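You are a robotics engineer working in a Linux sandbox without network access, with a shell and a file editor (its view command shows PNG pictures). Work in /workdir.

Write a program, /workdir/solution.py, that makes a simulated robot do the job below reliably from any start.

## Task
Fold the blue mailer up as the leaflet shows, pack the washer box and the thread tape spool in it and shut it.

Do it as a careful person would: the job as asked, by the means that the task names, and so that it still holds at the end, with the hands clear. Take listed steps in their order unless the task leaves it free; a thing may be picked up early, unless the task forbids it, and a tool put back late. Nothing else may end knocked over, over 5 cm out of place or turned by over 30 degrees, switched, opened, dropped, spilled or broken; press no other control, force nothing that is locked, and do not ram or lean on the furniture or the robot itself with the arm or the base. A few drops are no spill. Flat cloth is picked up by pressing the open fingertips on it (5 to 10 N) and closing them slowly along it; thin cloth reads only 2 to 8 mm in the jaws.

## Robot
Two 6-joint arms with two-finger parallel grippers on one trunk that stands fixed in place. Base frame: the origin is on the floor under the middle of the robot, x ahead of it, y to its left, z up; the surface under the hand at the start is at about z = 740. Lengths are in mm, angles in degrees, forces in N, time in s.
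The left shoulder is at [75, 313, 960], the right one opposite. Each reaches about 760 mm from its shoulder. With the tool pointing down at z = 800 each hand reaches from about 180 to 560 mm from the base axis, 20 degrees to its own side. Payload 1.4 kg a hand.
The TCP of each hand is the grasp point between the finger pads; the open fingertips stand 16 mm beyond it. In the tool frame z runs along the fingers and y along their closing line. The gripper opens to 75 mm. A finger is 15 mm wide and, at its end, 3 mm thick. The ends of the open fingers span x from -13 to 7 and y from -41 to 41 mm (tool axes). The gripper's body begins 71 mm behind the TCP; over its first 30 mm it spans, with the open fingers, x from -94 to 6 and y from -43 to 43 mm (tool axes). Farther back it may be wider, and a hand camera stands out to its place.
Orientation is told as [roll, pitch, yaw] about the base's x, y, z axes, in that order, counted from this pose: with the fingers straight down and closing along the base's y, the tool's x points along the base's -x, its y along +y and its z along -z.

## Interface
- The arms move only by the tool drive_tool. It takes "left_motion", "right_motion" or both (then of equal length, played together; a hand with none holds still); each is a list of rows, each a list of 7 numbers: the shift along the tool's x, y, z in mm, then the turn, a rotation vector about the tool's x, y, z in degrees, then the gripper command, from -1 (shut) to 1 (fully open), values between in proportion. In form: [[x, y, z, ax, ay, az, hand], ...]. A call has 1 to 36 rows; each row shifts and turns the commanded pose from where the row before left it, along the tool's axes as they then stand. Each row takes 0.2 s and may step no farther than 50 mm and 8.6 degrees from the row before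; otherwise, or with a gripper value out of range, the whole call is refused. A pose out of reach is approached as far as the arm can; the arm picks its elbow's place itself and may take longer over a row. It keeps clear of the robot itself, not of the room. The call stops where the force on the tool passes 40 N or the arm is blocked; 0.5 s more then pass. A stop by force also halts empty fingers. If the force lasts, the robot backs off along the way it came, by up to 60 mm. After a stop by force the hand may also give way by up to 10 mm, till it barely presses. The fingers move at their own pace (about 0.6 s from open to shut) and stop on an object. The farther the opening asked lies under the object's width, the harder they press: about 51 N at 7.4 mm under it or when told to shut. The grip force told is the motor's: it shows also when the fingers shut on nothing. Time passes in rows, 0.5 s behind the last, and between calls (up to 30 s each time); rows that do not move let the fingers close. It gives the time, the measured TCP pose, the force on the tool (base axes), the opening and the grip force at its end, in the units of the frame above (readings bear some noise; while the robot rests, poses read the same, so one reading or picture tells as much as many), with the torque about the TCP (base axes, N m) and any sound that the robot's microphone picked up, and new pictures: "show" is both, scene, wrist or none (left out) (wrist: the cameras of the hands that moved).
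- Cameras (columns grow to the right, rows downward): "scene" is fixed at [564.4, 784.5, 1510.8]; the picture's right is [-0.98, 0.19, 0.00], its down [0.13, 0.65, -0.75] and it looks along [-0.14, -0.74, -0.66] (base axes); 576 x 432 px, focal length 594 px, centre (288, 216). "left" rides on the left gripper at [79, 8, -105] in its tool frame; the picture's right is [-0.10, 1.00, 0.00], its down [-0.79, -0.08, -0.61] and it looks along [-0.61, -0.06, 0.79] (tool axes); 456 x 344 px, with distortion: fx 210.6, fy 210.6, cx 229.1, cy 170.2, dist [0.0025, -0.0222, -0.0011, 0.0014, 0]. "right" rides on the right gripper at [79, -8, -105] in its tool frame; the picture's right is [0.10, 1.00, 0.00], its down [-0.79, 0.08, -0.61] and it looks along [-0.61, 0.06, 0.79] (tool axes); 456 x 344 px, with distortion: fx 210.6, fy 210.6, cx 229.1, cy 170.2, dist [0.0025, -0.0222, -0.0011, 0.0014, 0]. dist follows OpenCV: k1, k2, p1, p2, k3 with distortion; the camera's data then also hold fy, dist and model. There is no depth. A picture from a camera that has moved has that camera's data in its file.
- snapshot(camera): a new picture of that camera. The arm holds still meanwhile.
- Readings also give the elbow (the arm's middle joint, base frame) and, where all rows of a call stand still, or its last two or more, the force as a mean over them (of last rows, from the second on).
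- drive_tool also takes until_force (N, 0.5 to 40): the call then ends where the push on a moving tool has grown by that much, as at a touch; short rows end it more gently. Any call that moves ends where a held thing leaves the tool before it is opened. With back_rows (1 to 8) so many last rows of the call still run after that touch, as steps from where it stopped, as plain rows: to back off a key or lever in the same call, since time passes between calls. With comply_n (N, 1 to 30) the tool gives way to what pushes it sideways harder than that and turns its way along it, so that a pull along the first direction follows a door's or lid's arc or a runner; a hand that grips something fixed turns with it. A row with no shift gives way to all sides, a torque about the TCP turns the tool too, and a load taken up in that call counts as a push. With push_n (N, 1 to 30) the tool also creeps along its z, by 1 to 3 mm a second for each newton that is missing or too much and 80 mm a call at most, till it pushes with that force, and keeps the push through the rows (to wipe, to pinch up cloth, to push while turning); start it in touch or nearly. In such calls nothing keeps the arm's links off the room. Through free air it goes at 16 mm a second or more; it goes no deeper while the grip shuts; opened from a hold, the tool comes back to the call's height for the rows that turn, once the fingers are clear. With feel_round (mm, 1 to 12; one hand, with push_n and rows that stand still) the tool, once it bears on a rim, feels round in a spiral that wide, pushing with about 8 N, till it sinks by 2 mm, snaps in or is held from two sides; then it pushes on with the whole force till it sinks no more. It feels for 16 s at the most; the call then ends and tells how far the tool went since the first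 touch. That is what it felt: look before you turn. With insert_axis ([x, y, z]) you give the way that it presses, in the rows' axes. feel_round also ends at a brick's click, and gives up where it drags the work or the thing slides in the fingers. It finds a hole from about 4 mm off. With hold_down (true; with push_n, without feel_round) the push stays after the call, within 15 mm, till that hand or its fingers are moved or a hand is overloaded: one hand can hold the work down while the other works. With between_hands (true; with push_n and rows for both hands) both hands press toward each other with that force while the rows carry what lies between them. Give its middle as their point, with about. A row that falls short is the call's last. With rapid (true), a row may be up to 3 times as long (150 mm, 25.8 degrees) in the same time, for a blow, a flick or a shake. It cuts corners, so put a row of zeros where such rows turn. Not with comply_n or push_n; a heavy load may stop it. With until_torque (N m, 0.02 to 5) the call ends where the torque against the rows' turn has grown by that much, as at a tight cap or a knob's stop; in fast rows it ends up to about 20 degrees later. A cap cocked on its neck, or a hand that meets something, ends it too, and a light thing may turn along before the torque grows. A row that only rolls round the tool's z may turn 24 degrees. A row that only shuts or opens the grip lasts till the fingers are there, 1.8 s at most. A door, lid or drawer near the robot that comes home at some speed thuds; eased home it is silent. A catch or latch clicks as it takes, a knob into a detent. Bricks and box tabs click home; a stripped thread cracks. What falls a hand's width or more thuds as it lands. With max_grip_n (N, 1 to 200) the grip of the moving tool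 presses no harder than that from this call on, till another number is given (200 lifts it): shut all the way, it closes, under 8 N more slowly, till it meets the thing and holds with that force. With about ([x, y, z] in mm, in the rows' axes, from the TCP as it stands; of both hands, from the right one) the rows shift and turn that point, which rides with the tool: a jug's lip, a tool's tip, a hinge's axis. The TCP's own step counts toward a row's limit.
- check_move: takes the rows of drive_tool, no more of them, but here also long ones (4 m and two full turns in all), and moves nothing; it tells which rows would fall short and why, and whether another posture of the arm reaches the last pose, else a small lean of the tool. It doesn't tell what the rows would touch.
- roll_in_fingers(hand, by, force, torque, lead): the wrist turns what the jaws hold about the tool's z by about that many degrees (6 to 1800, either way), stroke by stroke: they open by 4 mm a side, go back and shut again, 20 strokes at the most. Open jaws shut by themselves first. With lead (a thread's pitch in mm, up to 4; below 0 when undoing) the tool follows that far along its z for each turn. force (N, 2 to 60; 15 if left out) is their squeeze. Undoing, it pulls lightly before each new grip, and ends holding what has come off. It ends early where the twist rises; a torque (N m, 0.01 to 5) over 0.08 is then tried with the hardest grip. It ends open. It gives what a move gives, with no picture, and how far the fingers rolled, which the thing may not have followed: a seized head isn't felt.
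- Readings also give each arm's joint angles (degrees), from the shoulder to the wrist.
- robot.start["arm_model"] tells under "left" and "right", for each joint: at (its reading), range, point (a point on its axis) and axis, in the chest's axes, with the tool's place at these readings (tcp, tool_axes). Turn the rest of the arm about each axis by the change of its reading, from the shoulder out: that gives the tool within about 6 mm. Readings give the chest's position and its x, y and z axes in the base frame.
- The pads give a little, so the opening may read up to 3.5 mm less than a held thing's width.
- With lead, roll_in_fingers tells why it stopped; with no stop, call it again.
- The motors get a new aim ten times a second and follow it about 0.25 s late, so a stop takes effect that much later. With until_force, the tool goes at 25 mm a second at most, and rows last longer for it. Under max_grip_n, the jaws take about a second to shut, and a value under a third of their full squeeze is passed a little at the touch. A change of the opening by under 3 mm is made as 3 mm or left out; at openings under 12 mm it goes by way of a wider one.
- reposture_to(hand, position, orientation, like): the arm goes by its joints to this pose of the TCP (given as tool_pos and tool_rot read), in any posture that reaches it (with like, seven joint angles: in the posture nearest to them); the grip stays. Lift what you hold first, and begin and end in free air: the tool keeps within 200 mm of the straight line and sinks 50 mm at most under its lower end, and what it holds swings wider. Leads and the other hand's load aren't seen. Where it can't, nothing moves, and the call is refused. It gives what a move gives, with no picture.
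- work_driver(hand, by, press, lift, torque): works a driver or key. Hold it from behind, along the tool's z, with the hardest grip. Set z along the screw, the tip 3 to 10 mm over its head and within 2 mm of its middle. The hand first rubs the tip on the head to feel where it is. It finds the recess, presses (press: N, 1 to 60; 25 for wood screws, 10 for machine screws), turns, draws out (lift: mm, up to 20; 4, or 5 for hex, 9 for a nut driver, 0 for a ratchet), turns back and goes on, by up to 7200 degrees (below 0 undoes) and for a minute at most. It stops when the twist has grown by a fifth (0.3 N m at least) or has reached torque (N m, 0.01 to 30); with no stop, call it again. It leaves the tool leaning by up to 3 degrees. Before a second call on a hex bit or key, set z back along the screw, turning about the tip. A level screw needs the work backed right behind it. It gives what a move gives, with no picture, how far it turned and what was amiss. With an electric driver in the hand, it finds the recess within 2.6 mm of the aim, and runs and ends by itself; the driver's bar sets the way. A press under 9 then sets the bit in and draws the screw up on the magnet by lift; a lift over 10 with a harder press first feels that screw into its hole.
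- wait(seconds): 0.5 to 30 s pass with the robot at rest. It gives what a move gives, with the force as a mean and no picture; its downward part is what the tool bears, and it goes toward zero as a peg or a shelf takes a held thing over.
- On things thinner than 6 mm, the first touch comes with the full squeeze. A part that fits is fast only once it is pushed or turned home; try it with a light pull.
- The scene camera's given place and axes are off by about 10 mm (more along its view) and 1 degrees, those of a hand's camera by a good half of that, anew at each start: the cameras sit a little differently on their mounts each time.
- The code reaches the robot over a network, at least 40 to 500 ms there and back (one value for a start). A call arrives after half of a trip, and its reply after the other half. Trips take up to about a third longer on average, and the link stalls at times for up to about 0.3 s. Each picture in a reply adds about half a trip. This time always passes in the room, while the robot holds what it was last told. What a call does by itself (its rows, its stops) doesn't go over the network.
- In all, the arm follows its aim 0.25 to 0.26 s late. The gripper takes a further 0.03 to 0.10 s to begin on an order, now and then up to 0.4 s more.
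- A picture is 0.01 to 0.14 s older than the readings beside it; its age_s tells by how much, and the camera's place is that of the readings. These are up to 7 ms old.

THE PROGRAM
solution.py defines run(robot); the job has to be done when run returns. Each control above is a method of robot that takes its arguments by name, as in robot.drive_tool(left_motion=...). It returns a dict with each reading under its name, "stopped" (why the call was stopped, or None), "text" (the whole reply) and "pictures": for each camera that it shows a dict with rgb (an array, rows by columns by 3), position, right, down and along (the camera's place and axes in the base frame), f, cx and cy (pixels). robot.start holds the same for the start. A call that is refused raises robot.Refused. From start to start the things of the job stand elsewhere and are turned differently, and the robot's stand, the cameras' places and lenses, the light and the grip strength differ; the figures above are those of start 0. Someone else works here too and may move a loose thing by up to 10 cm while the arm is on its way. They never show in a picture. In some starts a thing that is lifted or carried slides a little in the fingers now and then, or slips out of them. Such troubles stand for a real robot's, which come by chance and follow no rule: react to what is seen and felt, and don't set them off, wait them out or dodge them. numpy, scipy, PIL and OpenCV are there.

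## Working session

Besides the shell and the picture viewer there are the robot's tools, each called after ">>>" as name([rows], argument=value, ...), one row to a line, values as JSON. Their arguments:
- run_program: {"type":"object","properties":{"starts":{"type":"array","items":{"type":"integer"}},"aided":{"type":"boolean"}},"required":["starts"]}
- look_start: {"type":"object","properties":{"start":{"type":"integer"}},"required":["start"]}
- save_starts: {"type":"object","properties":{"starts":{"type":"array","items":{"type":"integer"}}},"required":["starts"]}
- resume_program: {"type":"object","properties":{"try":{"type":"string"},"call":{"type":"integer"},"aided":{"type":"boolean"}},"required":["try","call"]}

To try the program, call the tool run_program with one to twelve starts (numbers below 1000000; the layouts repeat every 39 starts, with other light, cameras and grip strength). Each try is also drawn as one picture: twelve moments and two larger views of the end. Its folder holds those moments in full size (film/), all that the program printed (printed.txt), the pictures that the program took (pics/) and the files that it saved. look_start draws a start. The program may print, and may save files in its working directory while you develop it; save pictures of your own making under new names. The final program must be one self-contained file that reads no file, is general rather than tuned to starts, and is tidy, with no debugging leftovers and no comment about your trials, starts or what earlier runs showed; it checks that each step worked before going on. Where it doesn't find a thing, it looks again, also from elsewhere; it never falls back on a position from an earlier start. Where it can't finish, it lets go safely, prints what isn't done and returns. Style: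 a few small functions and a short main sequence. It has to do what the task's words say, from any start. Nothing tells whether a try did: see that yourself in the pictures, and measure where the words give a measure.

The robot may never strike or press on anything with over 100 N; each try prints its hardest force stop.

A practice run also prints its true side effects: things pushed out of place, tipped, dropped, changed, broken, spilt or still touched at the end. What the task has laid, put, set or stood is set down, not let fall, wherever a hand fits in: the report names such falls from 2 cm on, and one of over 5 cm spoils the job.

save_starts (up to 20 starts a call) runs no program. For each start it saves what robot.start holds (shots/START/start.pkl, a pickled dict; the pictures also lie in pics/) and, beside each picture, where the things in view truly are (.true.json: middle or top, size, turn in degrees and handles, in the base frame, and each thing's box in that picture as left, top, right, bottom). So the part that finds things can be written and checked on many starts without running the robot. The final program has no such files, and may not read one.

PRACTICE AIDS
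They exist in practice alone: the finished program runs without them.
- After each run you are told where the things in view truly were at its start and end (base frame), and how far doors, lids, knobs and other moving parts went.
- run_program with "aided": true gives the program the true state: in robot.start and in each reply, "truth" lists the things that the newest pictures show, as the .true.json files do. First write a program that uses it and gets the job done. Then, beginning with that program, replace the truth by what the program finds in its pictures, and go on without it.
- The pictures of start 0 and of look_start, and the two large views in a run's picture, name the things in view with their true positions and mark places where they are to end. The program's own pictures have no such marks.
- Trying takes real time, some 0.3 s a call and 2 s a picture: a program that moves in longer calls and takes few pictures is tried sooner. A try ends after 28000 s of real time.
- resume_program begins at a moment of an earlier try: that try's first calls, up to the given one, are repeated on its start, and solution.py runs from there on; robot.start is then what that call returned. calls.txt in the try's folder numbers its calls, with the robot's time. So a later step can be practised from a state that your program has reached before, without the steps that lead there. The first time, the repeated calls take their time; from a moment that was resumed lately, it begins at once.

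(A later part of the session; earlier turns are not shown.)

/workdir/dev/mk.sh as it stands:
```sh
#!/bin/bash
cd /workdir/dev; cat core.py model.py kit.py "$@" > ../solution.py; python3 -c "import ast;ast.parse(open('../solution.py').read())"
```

>>> run_program(starts=[372,373,374,375,376,377,378])

```text
start 372: the program ran to its end; ended at 655 s after 240 calls; force stops 0; side effects: none; picture: runs/110_start372/film.png
truly, at the start (base frame, mm): blue mailer middle [360.0, -64.0, 741.0], turned -157.0 degrees; washer box middle [484.0, 232.0, 749.0], turned 34.0 degrees; blue mailer inside top [361.0, -68.0, 743.0], turned -157.0 degrees; thread tape spool middle [549.0, 150.0, 748.0], turned 56.0 degrees; blue mailer right outer wall middle [252.0, -110.0, 741.0], turned to -0.0 degrees (shut 90.0, open 0.0); blue mailer right wall top middle [222.0, -123.0, 741.0], turned to 0.0 degrees (shut 90.0, open 0.0); blue mailer right inner wall middle [193.0, -135.0, 741.0], turned to 0.0 degrees (shut 90.0, open 0.0); blue mailer right front ear middle [228.0, -32.0, 741.0], turned to -0.0 degrees (shut 90.0, open 0.0); blue mailer right back ear middle [292.0, -182.0, 741.0], turned to 0.0 degrees (shut 90.0, open 0.0); blue mailer front wall middle [327.0, 12.0, 741.0], turned to 0.0 degrees (shut 90.0, open 0.0); blue mailer back wall middle [392.0, -141.0, 741.0], turned to -0.0 degrees (shut 90.0, open 0.0); blue mailer right lid wing middle [334.0, -254.0, 741.0], turned to 0.0 degrees (shut 90.0, open 0.0); blue mailer lid middle [424.0, -216.0, 741.0], turned to -0.0 degrees (shut 90.0, open 0.0); blue mailer left outer wall middle [468.0, -18.0, 741.0], turned to -0.0 degrees (shut 90.0, open 0.0); blue mailer left front ear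 middle [428.0, 53.0, 741.0], turned to -0.0 degrees (shut 90.0, open 0.0); blue mailer left back ear middle [492.0, -97.0, 741.0], turned to 0.0 degrees (shut 90.0, open 0.0)
truly, at the end (base frame, mm): blue mailer right wall top middle [407.0, -34.0, 799.0], turned to 92.8 degrees (shut 90.0, open 0.0); blue mailer left wall top middle [404.0, 136.0, 799.0], turned to 92.5 degrees (shut 90.0, open 0.0); blue mailer right outer wall middle [407.0, -38.0, 771.0], turned to 89.5 degrees (shut 90.0, open 0.0); blue mailer left outer wall middle [404.0, 139.0, 771.0], turned to 89.5 degrees (shut 90.0, open 0.0); blue mailer right inner wall middle [407.0, -31.0, 771.0], turned to 86.5 degrees (shut 90.0, open 0.0); blue mailer right lid wing middle [407.0, -25.0, 776.0], turned to 92.1 degrees (shut 90.0, open 0.0); blue mailer left lid wing middle [405.0, 127.0, 776.0], turned to 91.4 degrees (shut 90.0, open 0.0); blue mailer left inner wall middle [404.0, 132.0, 771.0], turned to 86.8 degrees (shut 90.0, open 0.0); blue mailer lid middle [406.0, 51.0, 797.0], turned to 91.4 degrees (shut 90.0, open 0.0); blue mailer front wall middle [351.0, 50.0, 770.0], turned to 89.3 degrees (shut 90.0, open 0.0); blue mailer back wall middle [459.0, 52.0, 771.0], turned to 91.1 degrees (shut 90.0, open 0.0); leaflet middle [644.0, -318.0, 873.0], turned -127.0 degrees
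truly, parts that move: blue mailer right outer wall turns from 90 (shut) to 0 (open) degrees: -0 at the start, -0 to 90.4 on the way, 89.5 at the end; blue mailer right wall top turns from 90 (shut) to 0 (open) degrees: 0 at the start, -0.2 to 99.1 on the way, 92.8 at the end; blue mailer right inner wall turns from 90 (shut) to 0 (open) degrees: 0 at the start, 0 to 105.7 on the way, 86.5 at the end; blue mailer right front ear turns from 90 (shut) to 0 (open) degrees: -0 at the start, -5.3 to 153.2 on the way, 89.5 at the end; blue mailer right back ear turns from 90 (shut) to 0 (open) degrees: 0 at the start, -4.8 to 152.1 on the way, 89.5 at the end; blue mailer front wall turns from 90 (shut) to 0 (open) degrees: 0 at the start, 0 to 138.6 on the way, 89.3 at the end; blue mailer back wall turns from 90 (shut) to 0 (open) degrees: -0 at the start, -0 to 137.4 on the way, 91.1 at the end; blue mailer right lid wing turns from 90 (shut) to 0 (open) degrees: 0 at the start, -1.8 to 163.7 on the way, 92.1 at the end
The mailer is folded, packed and shut.

start 373: the program ran to its end; ended at 661 s after 236 calls; force stops 0; side effects: none; picture: runs/110_start373/film.png
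truly, at the start (base frame, mm): blue mailer middle [244.0, -131.0, 741.0], turned -135.0 degrees; washer box middle [404.0, 137.0, 749.0], turned 151.0 degrees; blue mailer inside top [247.0, -134.0, 743.0], turned -135.0 degrees; thread tape spool middle [488.0, 42.0, 748.0], turned 45.0 degrees; blue mailer left front ear middle [263.0, 3.0, 741.0], turned to -0.0 degrees (shut 90.0, open 0.0); blue mailer left inner wall middle [373.0, -3.0, 741.0], turned to 0.0 degrees (shut 90.0, open 0.0); blue mailer left wall top middle [350.0, -25.0, 741.0], turned to 0.0 degrees (shut 90.0, open 0.0); blue mailer left outer wall middle [327.0, -48.0, 741.0], turned to -0.0 degrees (shut 90.0, open 0.0); blue mailer back wall middle [303.0, -190.0, 741.0], turned to -0.0 degrees (shut 90.0, open 0.0); blue mailer right back ear middle [225.0, -266.0, 741.0], turned to 0.0 degrees (shut 90.0, open 0.0); blue mailer lid middle [361.0, -248.0, 741.0], turned to -0.0 degrees (shut 90.0, open 0.0); blue mailer right outer wall middle [161.0, -214.0, 741.0], turned to -0.0 degrees (shut 90.0, open 0.0); blue mailer right lid wing middle [292.0, -317.0, 741.0], turned to 0.0 degrees (shut 90.0, open 0.0); blue mailer front wall middle [186.0, -73.0, 741.0], turned to 0.0 degrees (shut 90.0, open 0.0); blue mailer left back ear middle [379.0, -112.0, 741.0], turned to 0.0 degrees (shut 90.0, open 0.0); blue mailer right wall top middle [138.0, -237.0, 741.0], turned to 0.0 degrees (shut 90.0, open 0.0)
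truly, at the end (base frame, mm): blue mailer right wall top middle [406.0, -85.0, 799.0], turned to 92.8 degrees (shut 90.0, open 0.0); blue mailer right outer wall middle [406.0, -88.0, 771.0], turned to 89.5 degrees (shut 90.0, open 0.0); blue mailer right inner wall middle [406.0, -81.0, 771.0], turned to 86.5 degrees (shut 90.0, open 0.0); blue mailer right lid wing middle [407.0, -75.0, 776.0], turned to 96.2 degrees (shut 90.0, open 0.0); blue mailer left wall top middle [409.0, 85.0, 799.0], turned to 92.5 degrees (shut 90.0, open 0.0); blue mailer left outer wall middle [409.0, 89.0, 771.0], turned to 89.5 degrees (shut 90.0, open 0.0); blue mailer left inner wall middle [409.0, 81.0, 771.0], turned to 86.8 degrees (shut 90.0, open 0.0); blue mailer lid middle [408.0, 0.0, 797.0], turned to 91.3 degrees (shut 90.0, open 0.0); blue mailer front wall middle [353.0, 1.0, 770.0], turned to 89.2 degrees (shut 90.0, open 0.0); leaflet middle [554.0, -441.0, 873.0], turned -135.0 degrees; yellow dish towel middle [692.0, -43.0, 769.0], its own corners [[734.0, -161.0, 746.0], [697.0, -60.0, 741.0], [670.0, 46.0, 741.0], [757.0, -21.0, 741.0]], 16% lying open
truly, parts that move: blue mailer left front ear turns from 90 (shut) to 0 (open) degrees: -0 at the start, -4.3 to 155.9 on the way, 89.5 at the end; blue mailer left inner wall turns from 90 (shut) to 0 (open) degrees: 0 at the start, 0 to 111.5 on the way, 86.8 at the end; blue mailer left wall top turns from 90 (shut) to 0 (open) degrees: 0 at the start, -0.3 to 93 on the way, 92.5 at the end; blue mailer left outer wall turns from 90 (shut) to 0 (open) degrees: -0 at the start, -0 to 90.5 on the way, 89.5 at the end; blue mailer back wall turns from 90 (shut) to 0 (open) degrees: -0 at the start, -0 to 137.3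 on the way, 91.2 at the end; blue mailer right back ear turns from 90 (shut) to 0 (open) degrees: 0 at the start, -3.6 to 152.7 on the way, 89.5 at the end; blue mailer lid turns from 90 (shut) to 0 (open) degrees: -0 at the start, -1.8 to 91.3 on the way, 91.3 at the end; blue mailer right outer wall turns from 90 (shut) to 0 (open) degrees: -0 at the start, -0 to 90.4 on the way, 89.5 at the end
The mailer is folded, packed and shut.

start 374: the program ran to its end; ended at 654 s after 244 calls; force stops 0; side effects: none; picture: runs/110_start374/film.png
truly, at the start (base frame, mm): blue mailer middle [378.0, 15.0, 741.0], turned -136.0 degrees; washer box middle [581.0, 195.0, 749.0], turned -99.0 degrees; blue mailer inside top [381.0, 12.0, 743.0], turned -136.0 degrees; thread tape spool middle [658.0, 96.0, 748.0], turned 23.0 degrees; blue mailer right outer wall middle [294.0, -67.0, 741.0], turned to -0.0 degrees (shut 90.0, open 0.0); blue mailer right wall top middle [270.0, -89.0, 741.0], turned to 0.0 degrees (shut 90.0, open 0.0); blue mailer right inner wall middle [248.0, -111.0, 741.0], turned to 0.0 degrees (shut 90.0, open 0.0); blue mailer right front ear middle [243.0, -2.0, 741.0], turned to -0.0 degrees (shut 90.0, open 0.0); blue mailer left front ear middle [399.0, 149.0, 741.0], turned to -0.0 degrees (shut 90.0, open 0.0); blue mailer right back ear middle [357.0, -119.0, 741.0], turned to 0.0 degrees (shut 90.0, open 0.0); blue mailer front wall middle [320.0, 75.0, 741.0], turned to -0.0 degrees (shut 90.0, open 0.0); blue mailer left outer wall middle [462.0, 97.0, 741.0], turned to -0.0 degrees (shut 90.0, open 0.0); blue mailer back wall middle [436.0, -44.0, 741.0], turned to -0.0 degrees (shut 90.0, open 0.0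); blue mailer left wall top middle [486.0, 120.0, 741.0], turned to 0.0 degrees (shut 90.0, open 0.0); blue mailer left inner wall middle [508.0, 142.0, 741.0], turned to 0.0 degrees (shut 90.0, open 0.0); blue mailer right lid wing middle [422.0, -172.0, 741.0], turned to 0.0 degrees (shut 90.0, open 0.0)
truly, at the end (base frame, mm): blue mailer right wall top middle [409.0, -85.0, 799.0], turned to 92.9 degrees (shut 90.0, open 0.0); blue mailer left wall top middle [414.0, 85.0, 799.0], turned to 92.6 degrees (shut 90.0, open 0.0); blue mailer right outer wall middle [409.0, -88.0, 771.0], turned to 89.5 degrees (shut 90.0, open 0.0); blue mailer right inner wall middle [410.0, -81.0, 771.0], turned to 86.4 degrees (shut 90.0, open 0.0); blue mailer right lid wing middle [410.0, -75.0, 776.0], turned to 94.1 degrees (shut 90.0, open 0.0); blue mailer left outer wall middle [414.0, 89.0, 771.0], turned to 89.5 degrees (shut 90.0, open 0.0); blue mailer left inner wall middle [414.0, 81.0, 771.0], turned to 86.7 degrees (shut 90.0, open 0.0); blue mailer left lid wing middle [415.0, 75.0, 776.0], turned to 94.2 degrees (shut 90.0, open 0.0); blue mailer lid middle [412.0, 0.0, 797.0], turned to 91.4 degrees (shut 90.0, open 0.0); blue mailer front wall middle [357.0, 2.0, 770.0], turned to 89.3 degrees (shut 90.0, open 0.0); blue mailer back wall middle [465.0, -1.0, 771.0], turned to 91.2 degrees (shut 90.0, open 0.0); leaflet middle [674.0, -344.0, 873.0], turned -116.0 degrees
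truly, parts that move: blue mailer right outer wall turns from 90 (shut) to 0 (open) degrees: -0 at the start, -0 to 90.4 on the way, 89.5 at the end; blue mailer right wall top turns from 90 (shut) to 0 (open) degrees: 0 at the start, -0.2 to 99.2 on the way, 92.9 at the end; blue mailer right inner wall turns from 90 (shut) to 0 (open) degrees: 0 at the start, 0 to 108.9 on the way, 86.4 at the end; blue mailer right front ear turns from 90 (shut) to 0 (open) degrees: -0 at the start, -4.7 to 151.6 on the way, 89.5 at the end; blue mailer left front ear turns from 90 (shut) to 0 (open) degrees: -0 at the start, -4.7 to 145.2 on the way, 89.5 at the end; blue mailer right back ear turns from 90 (shut) to 0 (open) degrees: 0 at the start, -4.8 to 154.4 on the way, 89.5 at the end; blue mailer front wall turns from 90 (shut) to 0 (open) degrees: -0 at the start, -0 to 138.1 on the way, 89.3 at the end; blue mailer left outer wall turns from 90 (shut) to 0 (open) degrees: -0 at the start, -0 to 90.5 on the way, 89.5 at the end
The mailer is folded, packed and shut.

start 375: the program ran to its end; ended at 636 s after 240 calls; force stops 0; side effects: none; picture: runs/110_start375/film.png
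truly, at the start (base frame, mm): blue mailer middle [295.0, -96.0, 741.0], turned -130.0 degrees; washer box middle [470.0, 124.0, 749.0], turned 88.0 degrees; blue mailer inside top [298.0, -99.0, 743.0], turned -130.0 degrees; thread tape spool middle [530.0, -3.0, 748.0], turned 36.0 degrees; blue mailer right back ear middle [286.0, -232.0, 741.0], turned to 0.0 degrees (shut 90.0, open 0.0); blue mailer right lid wing middle [357.0, -278.0, 741.0], turned to 0.0 degrees (shut 90.0, open 0.0); blue mailer back wall middle [358.0, -150.0, 741.0], turned to -0.0 degrees (shut 90.0, open 0.0); blue mailer lid middle [420.0, -203.0, 741.0], turned to -0.0 degrees (shut 90.0, open 0.0); blue mailer right outer wall middle [219.0, -186.0, 741.0], turned to -0.0 degrees (shut 90.0, open 0.0); blue mailer right wall top middle [198.0, -210.0, 741.0], turned to 0.0 degrees (shut 90.0, open 0.0); blue mailer right inner wall middle [177.0, -234.0, 741.0], turned to 0.0 degrees (shut 90.0, open 0.0); blue mailer tuck flap middle [479.0, -253.0, 741.0], turned to -0.0 degrees (shut 90.0, open 0.0); blue mailer left lid wing middle [484.0, -129.0, 741.0], turned to 0.0 degrees (shut 90.0, open 0.0); blue mailer left back ear middle [427.0, -67.0, 741.0], turned to 0.0 degrees (shut 90.0, open 0.0); blue mailer right front ear middle [162.0, -126.0, 741.0], turned to -0.0 degrees (shut 90.0, open 0.0); blue mailer front wall middle [232.0, -43.0, 741.0], turned to 0.0 degrees (shut 90.0, open 0.0)
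truly, at the end (base frame, mm): blue mailer right wall top middle [395.0, -86.0, 799.0], turned to 92.9 degrees (shut 90.0, open 0.0); blue mailer left wall top middle [400.0, 84.0, 799.0], turned to 92.6 degrees (shut 90.0, open 0.0); blue mailer right outer wall middle [395.0, -90.0, 771.0], turned to 89.5 degrees (shut 90.0, open 0.0); blue mailer left outer wall middle [400.0, 87.0, 771.0], turned to 89.5 degrees (shut 90.0, open 0.0); blue mailer right inner wall middle [395.0, -83.0, 771.0], turned to 86.4 degrees (shut 90.0, open 0.0); blue mailer left inner wall middle [400.0, 80.0, 771.0], turned to 86.7 degrees (shut 90.0, open 0.0); blue mailer left lid wing middle [400.0, 74.0, 776.0], turned to 93.4 degrees (shut 90.0, open 0.0); blue mailer lid middle [398.0, -1.0, 797.0], turned to 91.4 degrees (shut 90.0, open 0.0); blue mailer front wall middle [343.0, 0.0, 770.0], turned to 89.3 degrees (shut 90.0, open 0.0); blue mailer back wall middle [451.0, -3.0, 771.0], turned to 91.2 degrees (shut 90.0, open 0.0); leaflet middle [573.0, -447.0, 873.0], turned -154.0 degrees; yellow dish towel middle [727.0, -79.0, 769.0], its own corners [[770.0, -197.0, 746.0], [733.0, -95.0, 741.0], [706.0, 11.0, 741.0], [792.0, -57.0, 741.0]], 16% lying open
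truly, parts that move: blue mailer right back ear turns from 90 (shut) to 0 (open) degrees: 0 at the start, -4.7 to 151.5 on the way, 89.5 at the end; blue mailer right lid wing turns from 90 (shut) to 0 (open) degrees: 0 at the start, -1.2 to 160.7 on the way, 94.5 at the end; blue mailer back wall turns from 90 (shut) to 0 (open) degrees: -0 at the start, -0 to 137.7 on the way, 91.2 at the end; blue mailer lid turns from 90 (shut) to 0 (open) degrees: -0 at the start, -1.3 to 91.4 on the way, 91.4 at the end; blue mailer right outer wall turns from 90 (shut) to 0 (open) degrees: -0 at the start, -0.2 to 90.4 on the way, 89.5 at the end; blue mailer right wall top turns from 90 (shut) to 0 (open) degrees: 0 at the start, 0 to 99.3 on the way, 92.9 at the end; blue mailer right inner wall turns from 90 (shut) to 0 (open) degrees: 0 at the start, 0 to 100.6 on the way, 86.4 at the end; blue mailer tuck flap turns from 90 (shut) to 0 (open) degrees: -0 at the start, -1.3 to 116.6 on the way, 88.2 at the end
The mailer is folded, packed and shut.

start 376: the program ran to its end; ended at 700 s after 223 calls; force stops 0; side effects: none; picture: runs/110_start376/film.png
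truly, at the start (base frame, mm): blue mailer middle [386.0, -27.0, 741.0], turned -100.0 degrees; washer box middle [524.0, 260.0, 749.0], turned 74.0 degrees; blue mailer inside top [390.0, -28.0, 743.0], turned -100.0 degrees; thread tape spool middle [589.0, 122.0, 748.0], turned 12.0 degrees; blue mailer right front ear middle [287.0, -119.0, 741.0], turned to -0.0 degrees (shut 90.0, open 0.0); blue mailer right outer wall middle [365.0, -143.0, 741.0], turned to -0.0 degrees (shut 90.0, open 0.0); blue mailer front wall middle [305.0, -12.0, 741.0], turned to 0.0 degrees (shut 90.0, open 0.0); blue mailer right wall top middle [359.0, -175.0, 741.0], turned to 0.0 degrees (shut 90.0, open 0.0); blue mailer right inner wall middle [354.0, -206.0, 741.0], turned to 0.0 degrees (shut 90.0, open 0.0); blue mailer right back ear middle [447.0, -149.0, 741.0], turned to 0.0 degrees (shut 90.0, open 0.0); blue mailer back wall middle [468.0, -42.0, 741.0], turned to -0.0 degrees (shut 90.0, open 0.0); blue mailer left front ear middle [326.0, 94.0, 741.0], turned to -0.0 degrees (shut 90.0, open 0.0); blue mailer left outer wall middle [408.0, 88.0, 741.0], turned to -0.0 degrees (shut 90.0, open 0.0); blue mailer right lid wing middle [531.0, -153.0, 741.0], turned to 0.0 degrees (shut 90.0, open 0.0); blue mailer left back ear middle [486.0, 65.0, 741.0], turned to 0.0 degrees (shut 90.0, open 0.0); blue mailer left wall top middle [413.0, 120.0, 741.0], turned to 0.0 degrees (shut 90.0, open 0.0)
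truly, at the end (base frame, mm): blue mailer left wall top middle [389.0, 90.0, 799.0], turned to 92.3 degrees (shut 90.0, open 0.0); blue mailer right wall top middle [374.0, -79.0, 799.0], turned to 92.8 degrees (shut 90.0, open 0.0); blue mailer left outer wall middle [389.0, 94.0, 771.0], turned to 89.5 degrees (shut 90.0, open 0.0); blue mailer right outer wall middle [374.0, -83.0, 771.0], turned to 89.5 degrees (shut 90.0, open 0.0); blue mailer left inner wall middle [388.0, 87.0, 771.0], turned to 86.9 degrees (shut 90.0, open 0.0); blue mailer left lid wing middle [388.0, 80.0, 776.0], turned to 96.6 degrees (shut 90.0, open 0.0); blue mailer right inner wall middle [374.0, -76.0, 771.0], turned to 86.5 degrees (shut 90.0, open 0.0); blue mailer right lid wing middle [376.0, -69.0, 776.0], turned to 95.6 degrees (shut 90.0, open 0.0); blue mailer lid middle [382.0, 6.0, 797.0], turned to 91.3 degrees (shut 90.0, open 0.0); blue mailer front wall middle [327.0, 10.0, 770.0], turned to 89.2 degrees (shut 90.0, open 0.0); blue mailer back wall middle [434.0, 1.0, 771.0], turned to 91.2 degrees (shut 90.0, open 0.0); leaflet middle [718.0, -296.0, 873.0], turned -119.0 degrees
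truly, parts that move: blue mailer right front ear turns from 90 (shut) to 0 (open) degrees: -0 at the start, -4.6 to 153.5 on the way, 89.5 at the end; blue mailer right outer wall turns from 90 (shut) to 0 (open) degrees: -0 at the start, -0 to 90.4 on the way, 89.5 at the end; blue mailer front wall turns from 90 (shut) to 0 (open) degrees: 0 at the start, 0 to 138.1 on the way, 89.2 at the end; blue mailer right wall top turns from 90 (shut) to 0 (open) degrees: 0 at the start, -0.3 to 98.9 on the way, 92.8 at the end; blue mailer right inner wall turns from 90 (shut) to 0 (open) degrees: 0 at the start, 0 to 106.7 on the way, 86.5 at the end; blue mailer right back ear turns from 90 (shut) to 0 (open) degrees: 0 at the start, -3.7 to 154.9 on the way, 89.5 at the end; blue mailer back wall turns from 90 (shut) to 0 (open) degrees: -0 at the start, -0 to 137.5 on the way, 91.2 at the end; blue mailer left front ear turns from 90 (shut) to 0 (open) degrees: -0 at the start, -4.6 to 144.3 on the way, 89.5 at the end
The mailer is folded, packed and shut.

start 377: the program ran to its end; ended at 699 s after 245 calls; force stops 0; side effects: none; picture: runs/110_start377/film.png
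truly, at the start (base frame, mm): blue mailer middle [530.0, 16.0, 741.0], turned 140.0 degrees; washer box middle [545.0, 233.0, 749.0], turned 72.0 degrees; blue mailer inside top [527.0, 13.0, 743.0], turned 140.0 degrees; thread tape spool middle [647.0, 142.0, 748.0], turned 33.0 degrees; blue mailer right lid wing middle [349.0, -49.0, 741.0], turned to 0.0 degrees (shut 90.0, open 0.0); blue mailer tuck flap middle [375.0, -171.0, 741.0], turned to -0.0 degrees (shut 90.0, open 0.0); blue mailer lid middle [425.0, -111.0, 741.0], turned to -0.0 degrees (shut 90.0, open 0.0); blue mailer right back ear middle [394.0, 22.0, 741.0], turned to 0.0 degrees (shut 90.0, open 0.0); blue mailer back wall middle [477.0, -48.0, 741.0], turned to -0.0 degrees (shut 90.0, open 0.0); blue mailer left lid wing middle [500.0, -174.0, 741.0], turned to 0.0 degrees (shut 90.0, open 0.0); blue mailer right outer wall middle [439.0, 91.0, 741.0], turned to -0.0 degrees (shut 90.0, open 0.0); blue mailer right wall top middle [414.0, 111.0, 741.0], turned to 0.0 degrees (shut 90.0, open 0.0); blue mailer left back ear middle [561.0, -116.0, 741.0], turned to 0.0 degrees (shut 90.0, open 0.0); blue mailer right inner wall middle [390.0, 132.0, 741.0], turned to 0.0 degrees (shut 90.0, open 0.0); blue mailer left outer wall middle [620.0, -59.0, 741.0], turned to -0.0 degrees (shut 90.0, open 0.0); blue mailer right front ear middle [498.0, 148.0, 741.0], turned to -0.0 degrees (shut 90.0, open 0.0)
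truly, at the end (base frame, mm): blue mailer right wall top middle [395.0, -95.0, 799.0], turned to 92.8 degrees (shut 90.0, open 0.0); blue mailer left wall top middle [403.0, 75.0, 799.0], turned to 93.4 degrees (shut 90.0, open 0.0); blue mailer right outer wall middle [394.0, -99.0, 771.0], turned to 89.5 degrees (shut 90.0, open 0.0); blue mailer left outer wall middle [404.0, 78.0, 771.0], turned to 89.5 degrees (shut 90.0, open 0.0); blue mailer right inner wall middle [395.0, -91.0, 771.0], turned to 86.5 degrees (shut 90.0, open 0.0); blue mailer right lid wing middle [396.0, -85.0, 776.0], turned to 94.8 degrees (shut 90.0, open 0.0); blue mailer left inner wall middle [403.0, 71.0, 771.0], turned to 85.9 degrees (shut 90.0, open 0.0); blue mailer left lid wing middle [404.0, 65.0, 776.0], turned to 95.3 degrees (shut 90.0, open 0.0); blue mailer lid middle [399.0, -10.0, 797.0], turned to 91.4 degrees (shut 90.0, open 0.0); blue mailer front wall middle [345.0, -7.0, 770.0], turned to 89.3 degrees (shut 90.0, open 0.0); blue mailer back wall middle [452.0, -13.0, 771.0], turned to 91.2 degrees (shut 90.0, open 0.0); leaflet middle [743.0, -311.0, 873.0], turned -136.0 degrees
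truly, parts that move: blue mailer right lid wing turns from 90 (shut) to 0 (open) degrees: 0 at the start, -2.1 to 165.4 on the way, 94.8 at the end; blue mailer tuck flap turns from 90 (shut) to 0 (open) degrees: -0 at the start, -1.1 to 120.1 on the way, 88.2 at the end; blue mailer lid turns from 90 (shut) to 0 (open) degrees: -0 at the start, -1.7 to 91.4 on the way, 91.4 at the end; blue mailer right back ear turns from 90 (shut) to 0 (open) degrees: 0 at the start, -3.8 to 156.4 on the way, 89.5 at the end; blue mailer back wall turns from 90 (shut) to 0 (open) degrees: -0 at the start, -0 to 137.4 on the way, 91.2 at the end; blue mailer left lid wing turns from 90 (shut) to 0 (open) degrees: 0 at the start, -0.3 to 162.5 on the way, 95.3 at the end; blue mailer right outer wall turns from 90 (shut) to 0 (open) degrees: -0 at the start, -0 to 90.4 on the way, 89.5 at the end; blue mailer right wall top turns from 90 (shut) to 0 (open) degrees: 0 at the start, -0.2 to 98.3 on the way, 92.8 at the end
The mailer is folded, packed and shut.

start 378: the program ran to its end; ended at 241 s after 113 calls; force stops 0; side effects: none; picture: runs/110_start378/film.png
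truly, at the start (base frame, mm): blue mailer middle [294.0, -46.0, 741.0], turned -122.0 degrees; washer box middle [424.0, 176.0, 749.0], turned 146.0 degrees; blue mailer inside top [298.0, -48.0, 743.0], turned -122.0 degrees; thread tape spool middle [514.0, 58.0, 748.0], turned 58.0 degrees; blue mailer back wall middle [365.0, -90.0, 741.0], turned to -0.0 degrees (shut 90.0, open 0.0); blue mailer right back ear middle [306.0, -181.0, 741.0], turned to 0.0 degrees (shut 90.0, open 0.0); blue mailer right outer wall middle [232.0, -145.0, 741.0], turned to -0.0 degrees (shut 90.0, open 0.0); blue mailer left inner wall middle [391.0, 108.0, 741.0], turned to 0.0 degrees (shut 90.0, open 0.0); blue mailer left wall top middle [374.0, 81.0, 741.0], turned to 0.0 degrees (shut 90.0, open 0.0); blue mailer lid middle [434.0, -133.0, 741.0], turned to -0.0 degrees (shut 90.0, open 0.0); blue mailer left front ear middle [283.0, 90.0, 741.0], turned to -0.0 degrees (shut 90.0, open 0.0); blue mailer right wall top middle [215.0, -173.0, 741.0], turned to 0.0 degrees (shut 90.0, open 0.0); blue mailer right lid wing middle [382.0, -217.0, 741.0], turned to 0.0 degrees (shut 90.0, open 0.0); blue mailer left outer wall middle [357.0, 54.0, 741.0], turned to -0.0 degrees (shut 90.0, open 0.0); blue mailer front wall middle [224.0, -2.0, 741.0], turned to 0.0 degrees (shut 90.0, open 0.0); blue mailer right inner wall middle [198.0, -200.0, 741.0], turned to 0.0 degrees (shut 90.0, open 0.0)
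truly, at the end (base frame, mm): blue mailer middle [257.0, 87.0, 742.0], turned -102.0 degrees; washer box middle [566.0, 273.0, 749.0], turned 177.0 degrees; blue mailer inside top [261.0, 86.0, 743.0], turned -102.0 degrees; thread tape spool middle [633.0, 193.0, 748.0], turned 146.0 degrees; blue mailer left back ear middle [360.0, 175.0, 742.0], turned to 0.4 degrees (shut 90.0, open 0.0); blue mailer left outer wall middle [282.0, 201.0, 741.0], turned to -1.5 degrees (shut 90.0, open 0.0); blue mailer left wall top middle [289.0, 233.0, 740.0], turned to -0.9 degrees (shut 90.0, open 0.0); blue mailer left inner wall middle [295.0, 264.0, 739.0], turned to 0.3 degrees (shut 90.0, open 0.0); blue mailer left lid wing middle [439.0, 147.0, 742.0], turned to 0.3 degrees (shut 90.0, open 0.0); blue mailer back wall middle [338.0, 69.0, 742.0], turned to -0.0 degrees (shut 90.0, open 0.0); blue mailer left front ear middle [200.0, 210.0, 741.0], turned to -1.4 degrees (shut 90.0, open 0.0); blue mailer right lid wing middle [397.0, -45.0, 742.0], turned to 0.5 degrees (shut 90.0, open 0.0); blue mailer right back ear middle [313.0, -37.0, 742.0], turned to 0.3 degrees (shut 90.0, open 0.0); blue mailer right inner wall middle [218.0, -91.0, 742.0], turned to 0.2 degrees (shut 90.0, open 0.0); blue mailer lid middle [417.0, 52.0, 742.0], turned to 0.0 degrees (shut 90.0, open 0.0); blue mailer right wall top middle [225.0, -60.0, 742.0], turned to -0.1 degrees (shut 90.0, open 0.0)
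truly, parts that move: blue mailer back wall turns from 90 (shut) to 0 (open) degrees: -0 at the start, -0.8 to 0.1 on the way, -0 at the end; blue mailer right back ear turns from 90 (shut) to 0 (open) degrees: 0 at the start, 0 to 0.3 on the way, 0.3 at the end; blue mailer right outer wall turns from 90 (shut) to 0 (open) degrees: -0 at the start, -0.6 to 0.1 on the way, 0 at the end; blue mailer left inner wall turns from 90 (shut) to 0 (open) degrees: 0 at the start, 0 to 0.4 on the way, 0.3 at the end; blue mailer left wall top turns from 90 (shut) to 0 (open) degrees: 0 at the start, -1 to 0 on the way, -0.9 at the end; blue mailer lid turns from 90 (shut) to 0 (open) degrees: -0 at the start, -0.1 to 0.2 on the way, 0 at the end; blue mailer left front ear turns from 90 (shut) to 0 (open) degrees: -0 at the start, -1.4 to 0.1 on the way, -1.4 at the end; blue mailer right wall top turns from 90 (shut) to 0 (open) degrees: 0 at the start, -0.4 to 0.3 on the way, -0.1 at the end
Gave up raising the front wall: a hand can't get to its place. Not done: raising the front wall, raising the back wall, folding in the right front ear, folding in the right back ear, folding in the left front ear, folding in the left back ear, locking the left side, locking the right side, packing the thread tape spool, packing the washer box, folding the right wing, folding the flap, folding the left wing, shutting the lid.
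```

```bash
cd /workdir; ls runs/110_start378; cut -c1-200 runs/110_start378/calls.txt | sed -n 55,115p; cat src/dev.py | head -120; cat src/x1.py; cat src/lg.sh; cat src/mk.sh
```

```text
calls.txt
film
film.png
pics
printed.txt
solution.py
55 127.3 s drive_tool
56 128.3 s drive_tool
57 129.2 s drive_tool
58 130.2 s drive_tool
59 131.1 s drive_tool
60 132.1 s drive_tool
61 133.0 s drive_tool
62 135.3 s drive_tool
63 138.4 s drive_tool
64 141.2 s drive_tool
65 144.3 s drive_tool
66 146.8 s drive_tool
67 148.1 s drive_tool
68 148.6 s snapshot
69 149.2 s snapshot
70 151.1 s snapshot
71 151.7 s snapshot
72 160.5 s drive_tool
73 161.4 s drive_tool
74 162.3 s drive_tool
75 163.3 s drive_tool
76 164.2 s drive_tool
77 165.2 s drive_tool
78 166.2 s drive_tool
79 168.7 s drive_tool
80 171.8 s drive_tool
81 174.5 s drive_tool
82 177.4 s drive_tool
83 177.9 s snapshot
84 178.6 s snapshot
85 180.5 s snapshot
86 181.1 s snapshot
87 188.4 s drive_tool
88 192.9 s drive_tool
89 193.9 s drive_tool
90 194.9 s drive_tool
91 195.8 s drive_tool
92 196.7 s drive_tool
93 197.7 s drive_tool
94 198.6 s drive_tool
95 201.9 s drive_tool
96 204.5 s drive_tool
97 207.1 s drive_tool
98 211.2 s drive_tool
99 211.7 s snapshot
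100 212.3 s snapshot
101 214.5 s snapshot
102 215.1 s snapshot
103 223.8 s drive_tool
104 224.7 s drive_tool
105 225.6 s drive_tool
106 226.7 s drive_tool
107 227.7 s drive_tool
108 228.6 s drive_tool
109 229.6 s drive_tool
110 232.3 s drive_tool
111 235.4 s drive_tool
112 238.2 s drive_tool
113 241.2 s drive_tool


# ================================================================ dev harness
import pickle, os, io, glob, time, sys, traceback
np.set_printoptions(precision=1, suppress=True, linewidth=220)
G_ = globals()
class Pk(pickle.Pickler):
    def persistent_id(s, o):
        if isinstance(o, type) and G_.get(o.__name__) is o and o.__name__ in ('Cell', 'Arm', 'Aim', 'View', 'Table'): return o.__name__
        if isinstance(o, Good): return 'good%d' % GOODS.index(o)
        if isinstance(o, Spy): return 'robot'
class Upk(pickle.Unpickler):
    def persistent_load(s, k): return GOODS[int(k[4:])] if k.startswith('good') else None if k == 'robot' else G_[k]
def dump(o, f):
    with open(f, 'wb') as h: Pk(h).dump(o)
def load(f): return Upk(open(f, 'rb')).load()
def _vs(s):
    d = {k: v for k, v in s.__dict__.items() if k not in ('known', 'blue', 'rgb')}
    if '_png' not in d: d['_png'] = s._png = cv2.imencode('.png', s.rgb)[1].tobytes()
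    return d
def _vl(s, d): s.__dict__.update(d); s.rgb = cv2.imdecode(np.frombuffer(d['_png'], np.uint8), 1)
View.__getstate__, View.__setstate__ = _vs, _vl
def log(*a):
    with open('log.txt', 'a') as f: print(*a, file=f)
def tname(n):
    n = n.replace('blue mailer ', '').replace('wall top', 'top').replace(' wall', '').replace('lid wing', 'wing')
    return 'flap' if 'flap' in n else n
def sh(n): return n.replace('right ', 'R').replace('left ', 'L').replace('front ear', 'fe').replace('back ear', 'be').replace('outer', 'o').replace('inner', 'i').replace('top', 't').replace('wing', 'w')
class Spy:
    def __init__(s, r, n=0, true=None): s.r, s.start, s.n, s.last, s.lastn, s.true, s.fresh = r, r.start, n, r.start, n, true or {}, set(); s.note(r.start)
    def note(s, rep):
        for t in rep.get('truth') or []: s.true[tname(t['name'])] = t; s.fresh.add(tname(t['name']))
    def __getattr__(s, k):
        if k == 'Refused': return s.r.Refused
        def f(**kw):
            rep = getattr(s.r, k)(**kw); s.n += 1; s.note(rep)
            if 'left_tool_pos' in rep: s.last, s.lastn = rep, s.n
            for l in rep['text'].split('\n'):
                if l and not l.startswith(('time_s', 'left_', 'right_', 'chest', 'left joints', 'right joints', 'stops so far')) and (k != 'snapshot' or 'heard' in l): log('    TEXT', s.n, l[:170])
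            return rep
        return f
def truth_line(c):
    T = c.robot.true
    if 'blue mailer' not in T: return ''
    m = T['blue mailer']
    return 'true %s %s t%s ' % (m['centre'], m['yaw'], m['tilt']) + ' '.join('%s=%.0f%s' % (sh(k), T[k]['now'], '' if k in c.robot.fresh else '?') for k in PANELS if k in T and abs(T[k].get('now', 0)) > 3)
def wrap(cls, name, after=None, before=None):
    f = getattr(cls, name)
    def g(s, *a, **k):
        b = before(s, *a, **k) if before else None
        try: return f(s, *a, **k)
        finally:
            if after: after(s, b, *a, **k)
    setattr(cls, name, g)
def caller():
    f = sys._getframe(2)
    while f.f_code.co_name in ('g', 'go', 'rest', 'move', 'caller', 'moved', 'tour', 'brace'): f = f.f_back
    return '%s:%d' % (f.f_code.co_name, f.f_lineno)
def moved(c, b, ways, **k):
    M = c.box if c.box is not None else np.eye(4); out = []
    for side in ways:
        a = c.arms[side]; T, W = inv(M) @ a.pose(), inv(M) @ a.aim.pose
        out.append('%s p%s e%s o%.1f' % (a.name[0], T[:3, 3].round(), (T - W)[:3, 3], a.opening))
    log('  #%d %s t%.0f' % (c.robot.n, caller(), c.robot.last['time_s']), ' | '.join(out))
    if caller().split(':')[0] in PEEK or caller() in PEEK:
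        c.robot.fresh = set()
        for side in ways: c.view(side)
        log('       ', truth_line(c))
def viewed(f):
    def g(c, side):
        v = f(c, side); dump(v, 'v%03d.pkl' % c.robot.n); return v
    return g
def before_look(c, *a, **k):
    if not (a and isinstance(a[0], list)): c.robot.fresh = set()
    return dict(box=c.box, angles=dict(c.angles), n=c.robot.n, holder=c.holder, t=time.process_time())
def looked(c, b, *a, **k):
    log('  LOOK %d %s cpu %.1f est %s' % (c.robot.n, caller(), time.process_time() - b['t'], place(c.box)), ' '.join('%s=%.0f' % (sh(k), v) for k, v in c.angles.items() if abs(v) > 3))
    log('       ', truth_line(c))
    if not (a and isinstance(a[0], list)): dump(dict(b, end=c.robot.n, args=a, true=c.robot.true, fresh=c.robot.fresh, box2=c.box, angles2=c.angles), 'look%03d.pkl' % c.robot.n)
    else: log('        edge %.0f %.0f' % (np.degrees(np.arctan2(*c.table.inward[1::-1])), c.table.edge), 'goal', None if c.edge_pose is None else place(c.edge_pose), 'errors', c.arms[-1].errors, c.arms[1].errors)
PEEK = ()
Cell.view = viewed(Cell.view)
wrap(Cell, 'move', moved); wrap(Cell, 'look', looked, before_look); wrap(Cell, 'see_blank', looked, before_look)
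def sig(r): return np.r_[r['time_s'] / 3, r['left_tool_pos'], r['right_tool_pos'], r['left_tool_rot'], r['right_tool_rot']]
def dev_run(robot, steps, upto=None):
    first = None
    if robot.start['time_s'] > 1:
        fs = sorted(glob.glob('/workdir/runs/*/sig_*.npy'))[::-1]; f = min(fs, key=lambda f: norm(np.load(f) - sig(robot.start)).round(0))
        d = load(f.replace('sig_', 'st_').replace('.npy', '.pkl')); cell = d['cell']; cell.robot = Spy(robot, d['n'], d['true']); cell.__dict__.setdefault('clicked', False); first = d['name']
        log('resumed', f, norm(np.load(f) - sig(robot.start)))
    else: cell = Cell(Spy(robot))
    for name, step, *args in steps:
        if first and name != first: continue
        first = None; r = cell.robot
        if r.lastn:
            key = '%03d_%s' % (r.lastn, name.replace(' ', '-')); dump(dict(cell=cell, n=r.lastn, name=name, true=r.true), 'st_%s.pkl' % key); np.save('sig_%s.npy' % key, sig(r.last))
        if name == upto: break
        log('== %s (call %d)' % (name, r.lastn))
        try: DO(cell, step, *args)
        except Exception as e:
            log('FAILED', name, traceback.format_exc(limit=-3) if not isinstance(e, Trouble) else e); print('FAILED', name, e)
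            r.fresh = set(); [cell.view(s) for s in NAME]; log('       ', truth_line(cell)); break
    log('end', cell.robot.last['time_s'], 'cpu %.0f' % time.process_time())
def DO(cell, step, *args):
    def logged(cell, *a):
        try: step(cell, *a)
        except Exception as e: log('TROUBLE', step.__name__, e); print('TROUBLE', step.__name__, e); raise
    m = attempt(cell, logged, *args)
    if m: raise m
SPLIT = ()
def splitting(f):
    def g(c, ways, **k):
        who = caller()
        if who.split(':')[0] not in SPLIT and who not in SPLIT: return f(c, ways, **k)
        for i in range(max(map(len, ways.values()))):
            f(c, {s: [w[min(i, len(w) - 1)]] for s, w in ways.items()}, **k); k = {}
            c.robot.fresh = set(); ims = [c.robot.snapshot(camera='scene')['pictures']['scene']['rgb']] + [c.robot.snapshot(camera=NAME[s])['pictures'][NAME[s]]['rgb'] for s in (-1, 1)]
            cv2.imwrite('s%03d.png' % (c.robot.n - 3), np.hstack([cv2.resize(i, (576, 432)) for i in ims])[..., ::-1]); log('       ', truth_line(c))
    return g
Cell.move = splitting(Cell.move)
NAMES='survey clearS clearW slide measure front back earRF earRB earLF earLB sideL sideR packS packW wingR flap wingL shut'.split()
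STEPS=[(n,*s[1:]) for n,s in zip(NAMES,STEPS)]+[('end',None)]
PEEK=()
def run(robot): dev_run(robot,STEPS,'end')
#!/bin/bash
# lg.sh run start from [to]
sed -n "/== $3/,/== ${4:-zzz}/p" /workdir/runs/$(printf %03d $((10#$1)))_start$2/log.txt | grep -v -e '^        edge' -e 'stops so far' | sed -E 's/ +/ /g; s/\[ /[/g; s/\.0\b//g; s/\. / /g; s/\.\]/]/g' | cut -c1-${W:-170}
#!/bin/bash
# mk.sh [experiment.py]: builds solution.py (with the dev harness if an experiment is given)
cd /workdir/src
cat core.py model.py vision.py cell.py steps.py ${1:+dev.py} $1 > ../solution.py
python3 -c "exec(open('../solution.py').read())"
```

View /workdir/runs/110_start378/film.png

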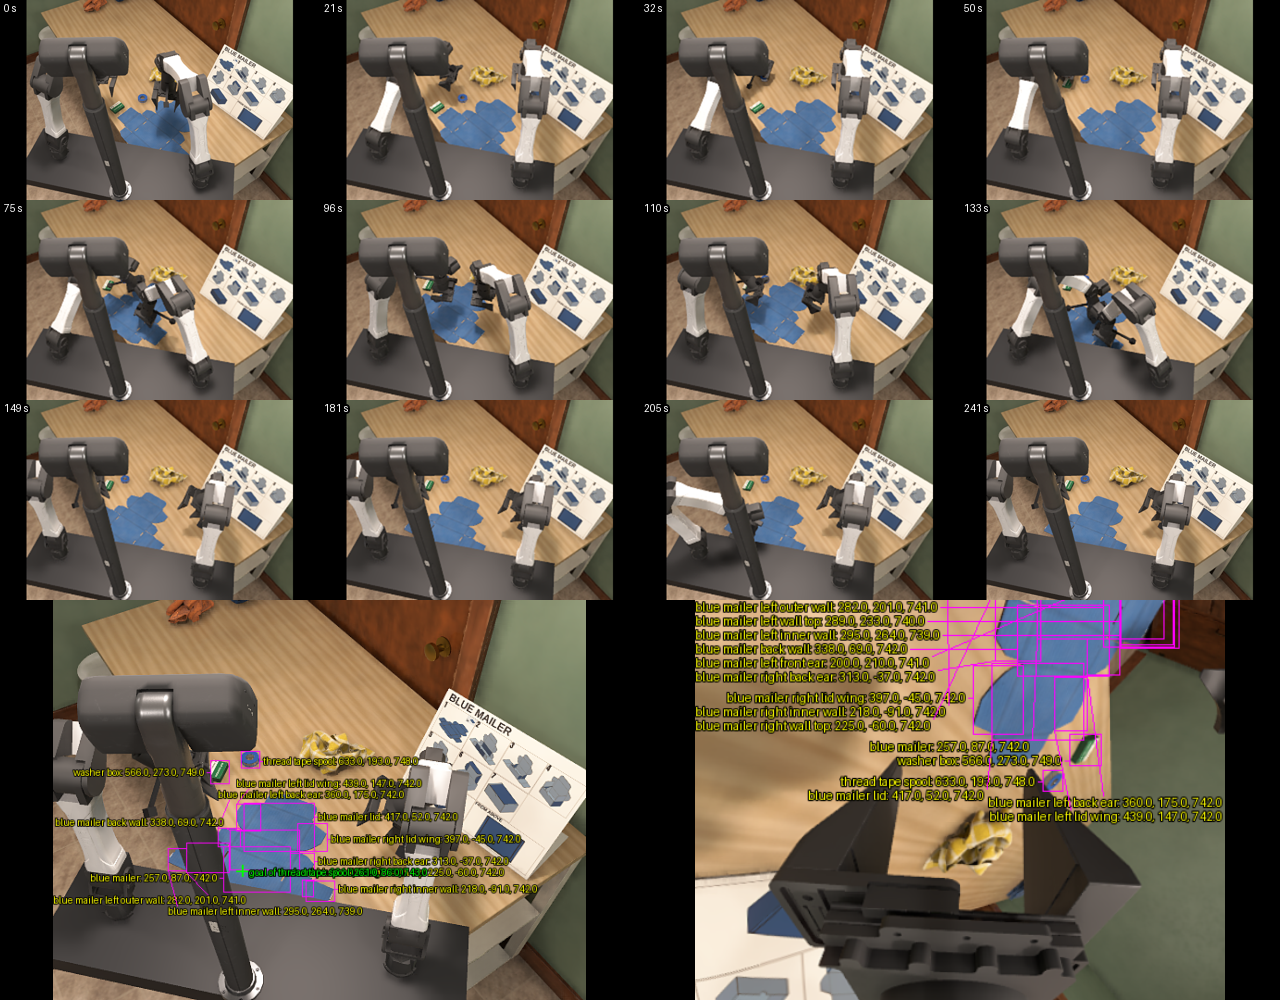

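```bash
cd /workdir/src; sed "s/STEPS,'end')/STEPS,'back')/" x1.py > x15.py; ./mk.sh x15.py; grep -n "def choose_edge_pose" -A12 steps.py; ls ../runs | grep -E "start(27|66|105|144|183|222|261|300|339|378)$"
```

```text
52:def choose_edge_pose(table):
53-    """The pose at the edge that leaves the arms the most leeway for swinging the floor up."""
54-    def score(box):
55-        rim = apply(box, RIM_START)
56-        aims = [(-1, each) for each in swing_aims(box)] + [(1, hold_back_wall(box, height)) for height in (5, 60)]
57-        ease = min(15, *(joint_leeway(side, each.pose) for side, each in aims))
58-        gap = min(70, rim[RIM_START[:, 1] < 54, 0].min() - 110, *(trunk_gap(each.pose) for _, each in aims))
59-        return ease + gap / 3 - abs(place(box)[2] - square) / 10 - crowding(table, rim)
60-    square = np.degrees(np.arctan2(-table.inward[0], table.inward[1]))
61-    return max((at_edge(table, x, square + d) for x in range(-100, 440, 20) for d in range(-28, 29, 4)), key=score)
62-
63-
64-# ---------------------------------------------------------------- sliding the blank
065_start27
082_start261
085_start300
101_start339
110_start378
```

>>> run_program(starts=[378], aided=true)

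```text
start 378: the program ran to its end; ended at 240 s after 115 calls; force stops 0; side effects: none; picture: runs/111_start378/film.png
truly, at the start (base frame, mm): blue mailer middle [294.0, -46.0, 741.0], turned -122.0 degrees; washer box middle [424.0, 176.0, 749.0], turned 146.0 degrees; blue mailer inside top [298.0, -48.0, 743.0], turned -122.0 degrees; thread tape spool middle [514.0, 58.0, 748.0], turned 58.0 degrees; blue mailer back wall middle [365.0, -90.0, 741.0], turned to -0.0 degrees (shut 90.0, open 0.0); blue mailer right back ear middle [306.0, -181.0, 741.0], turned to 0.0 degrees (shut 90.0, open 0.0); blue mailer right outer wall middle [232.0, -145.0, 741.0], turned to -0.0 degrees (shut 90.0, open 0.0); blue mailer left inner wall middle [391.0, 108.0, 741.0], turned to 0.0 degrees (shut 90.0, open 0.0); blue mailer left wall top middle [374.0, 81.0, 741.0], turned to 0.0 degrees (shut 90.0, open 0.0); blue mailer lid middle [434.0, -133.0, 741.0], turned to -0.0 degrees (shut 90.0, open 0.0); blue mailer left front ear middle [283.0, 90.0, 741.0], turned to -0.0 degrees (shut 90.0, open 0.0); blue mailer right wall top middle [215.0, -173.0, 741.0], turned to 0.0 degrees (shut 90.0, open 0.0); blue mailer right lid wing middle [382.0, -217.0, 741.0], turned to 0.0 degrees (shut 90.0, open 0.0); blue mailer left outer wall middle [357.0, 54.0, 741.0], turned to -0.0 degrees (shut 90.0, open 0.0); blue mailer front wall middle [224.0, -2.0, 741.0], turned to 0.0 degrees (shut 90.0, open 0.0); blue mailer right inner wall middle [198.0, -200.0, 741.0], turned to 0.0 degrees (shut 90.0, open 0.0)
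truly, at the end (base frame, mm): blue mailer middle [255.0, 87.0, 742.0], turned -102.0 degrees; washer box middle [567.0, 273.0, 749.0], turned 177.0 degrees; blue mailer inside top [259.0, 87.0, 743.0], turned -102.0 degrees; thread tape spool middle [632.0, 193.0, 748.0], turned 146.0 degrees; blue mailer left back ear middle [357.0, 177.0, 742.0], turned to 0.4 degrees (shut 90.0, open 0.0); blue mailer left outer wall middle [279.0, 202.0, 741.0], turned to -1.6 degrees (shut 90.0, open 0.0); blue mailer left wall top middle [286.0, 234.0, 740.0], turned to -0.4 degrees (shut 90.0, open 0.0); blue mailer left inner wall middle [293.0, 265.0, 739.0], turned to 0.4 degrees (shut 90.0, open 0.0); blue mailer left lid wing middle [437.0, 150.0, 742.0], turned to 0.5 degrees (shut 90.0, open 0.0); blue mailer back wall middle [337.0, 70.0, 742.0], turned to -0.0 degrees (shut 90.0, open 0.0); blue mailer right lid wing middle [397.0, -43.0, 742.0], turned to 0.4 degrees (shut 90.0, open 0.0); blue mailer right back ear middle [313.0, -36.0, 742.0], turned to 0.3 degrees (shut 90.0, open 0.0); blue mailer right inner wall middle [218.0, -90.0, 742.0], turned to 0.2 degrees (shut 90.0, open 0.0); blue mailer lid middle [416.0, 54.0, 742.0], turned to 0.0 degrees (shut 90.0, open 0.0); blue mailer right wall top middle [224.0, -59.0, 742.0], turned to -0.2 degrees (shut 90.0, open 0.0); blue mailer right outer wall middle [231.0, -28.0, 742.0], turned to 0.0 degrees (shut 90.0, open 0.0)
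truly, parts that move: blue mailer back wall turns from 90 (shut) to 0 (open) degrees: -0 at the start, -0.9 to 0.1 on the way, -0 at the end; blue mailer right back ear turns from 90 (shut) to 0 (open) degrees: 0 at the start, 0 to 0.4 on the way, 0.3 at the end; blue mailer right outer wall turns from 90 (shut) to 0 (open) degrees: -0 at the start, -0.7 to -0 on the way, 0 at the end; blue mailer left inner wall turns from 90 (shut) to 0 (open) degrees: 0 at the start, 0 to 0.5 on the way, 0.4 at the end; blue mailer left wall top turns from 90 (shut) to 0 (open) degrees: 0 at the start, -0.4 to 0 on the way, -0.4 at the end; blue mailer lid turns from 90 (shut) to 0 (open) degrees: -0 at the start, -0.2 to -0 on the way, 0 at the end; blue mailer left front ear turns from 90 (shut) to 0 (open) degrees: -0 at the start, -0.2 to 0.1 on the way, -0.2 at the end; blue mailer right wall top turns from 90 (shut) to 0 (open) degrees: 0 at the start, -0.5 to 0.3 on the way, -0.2 at the end
TROUBLE crease_front a hand can't get to its place
TROUBLE crease_front a hand can't get to its place
TROUBLE crease_front a hand can't get to its place
TROUBLE crease_front a hand can't get to its place
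FAILED front a hand can't get to its place
```

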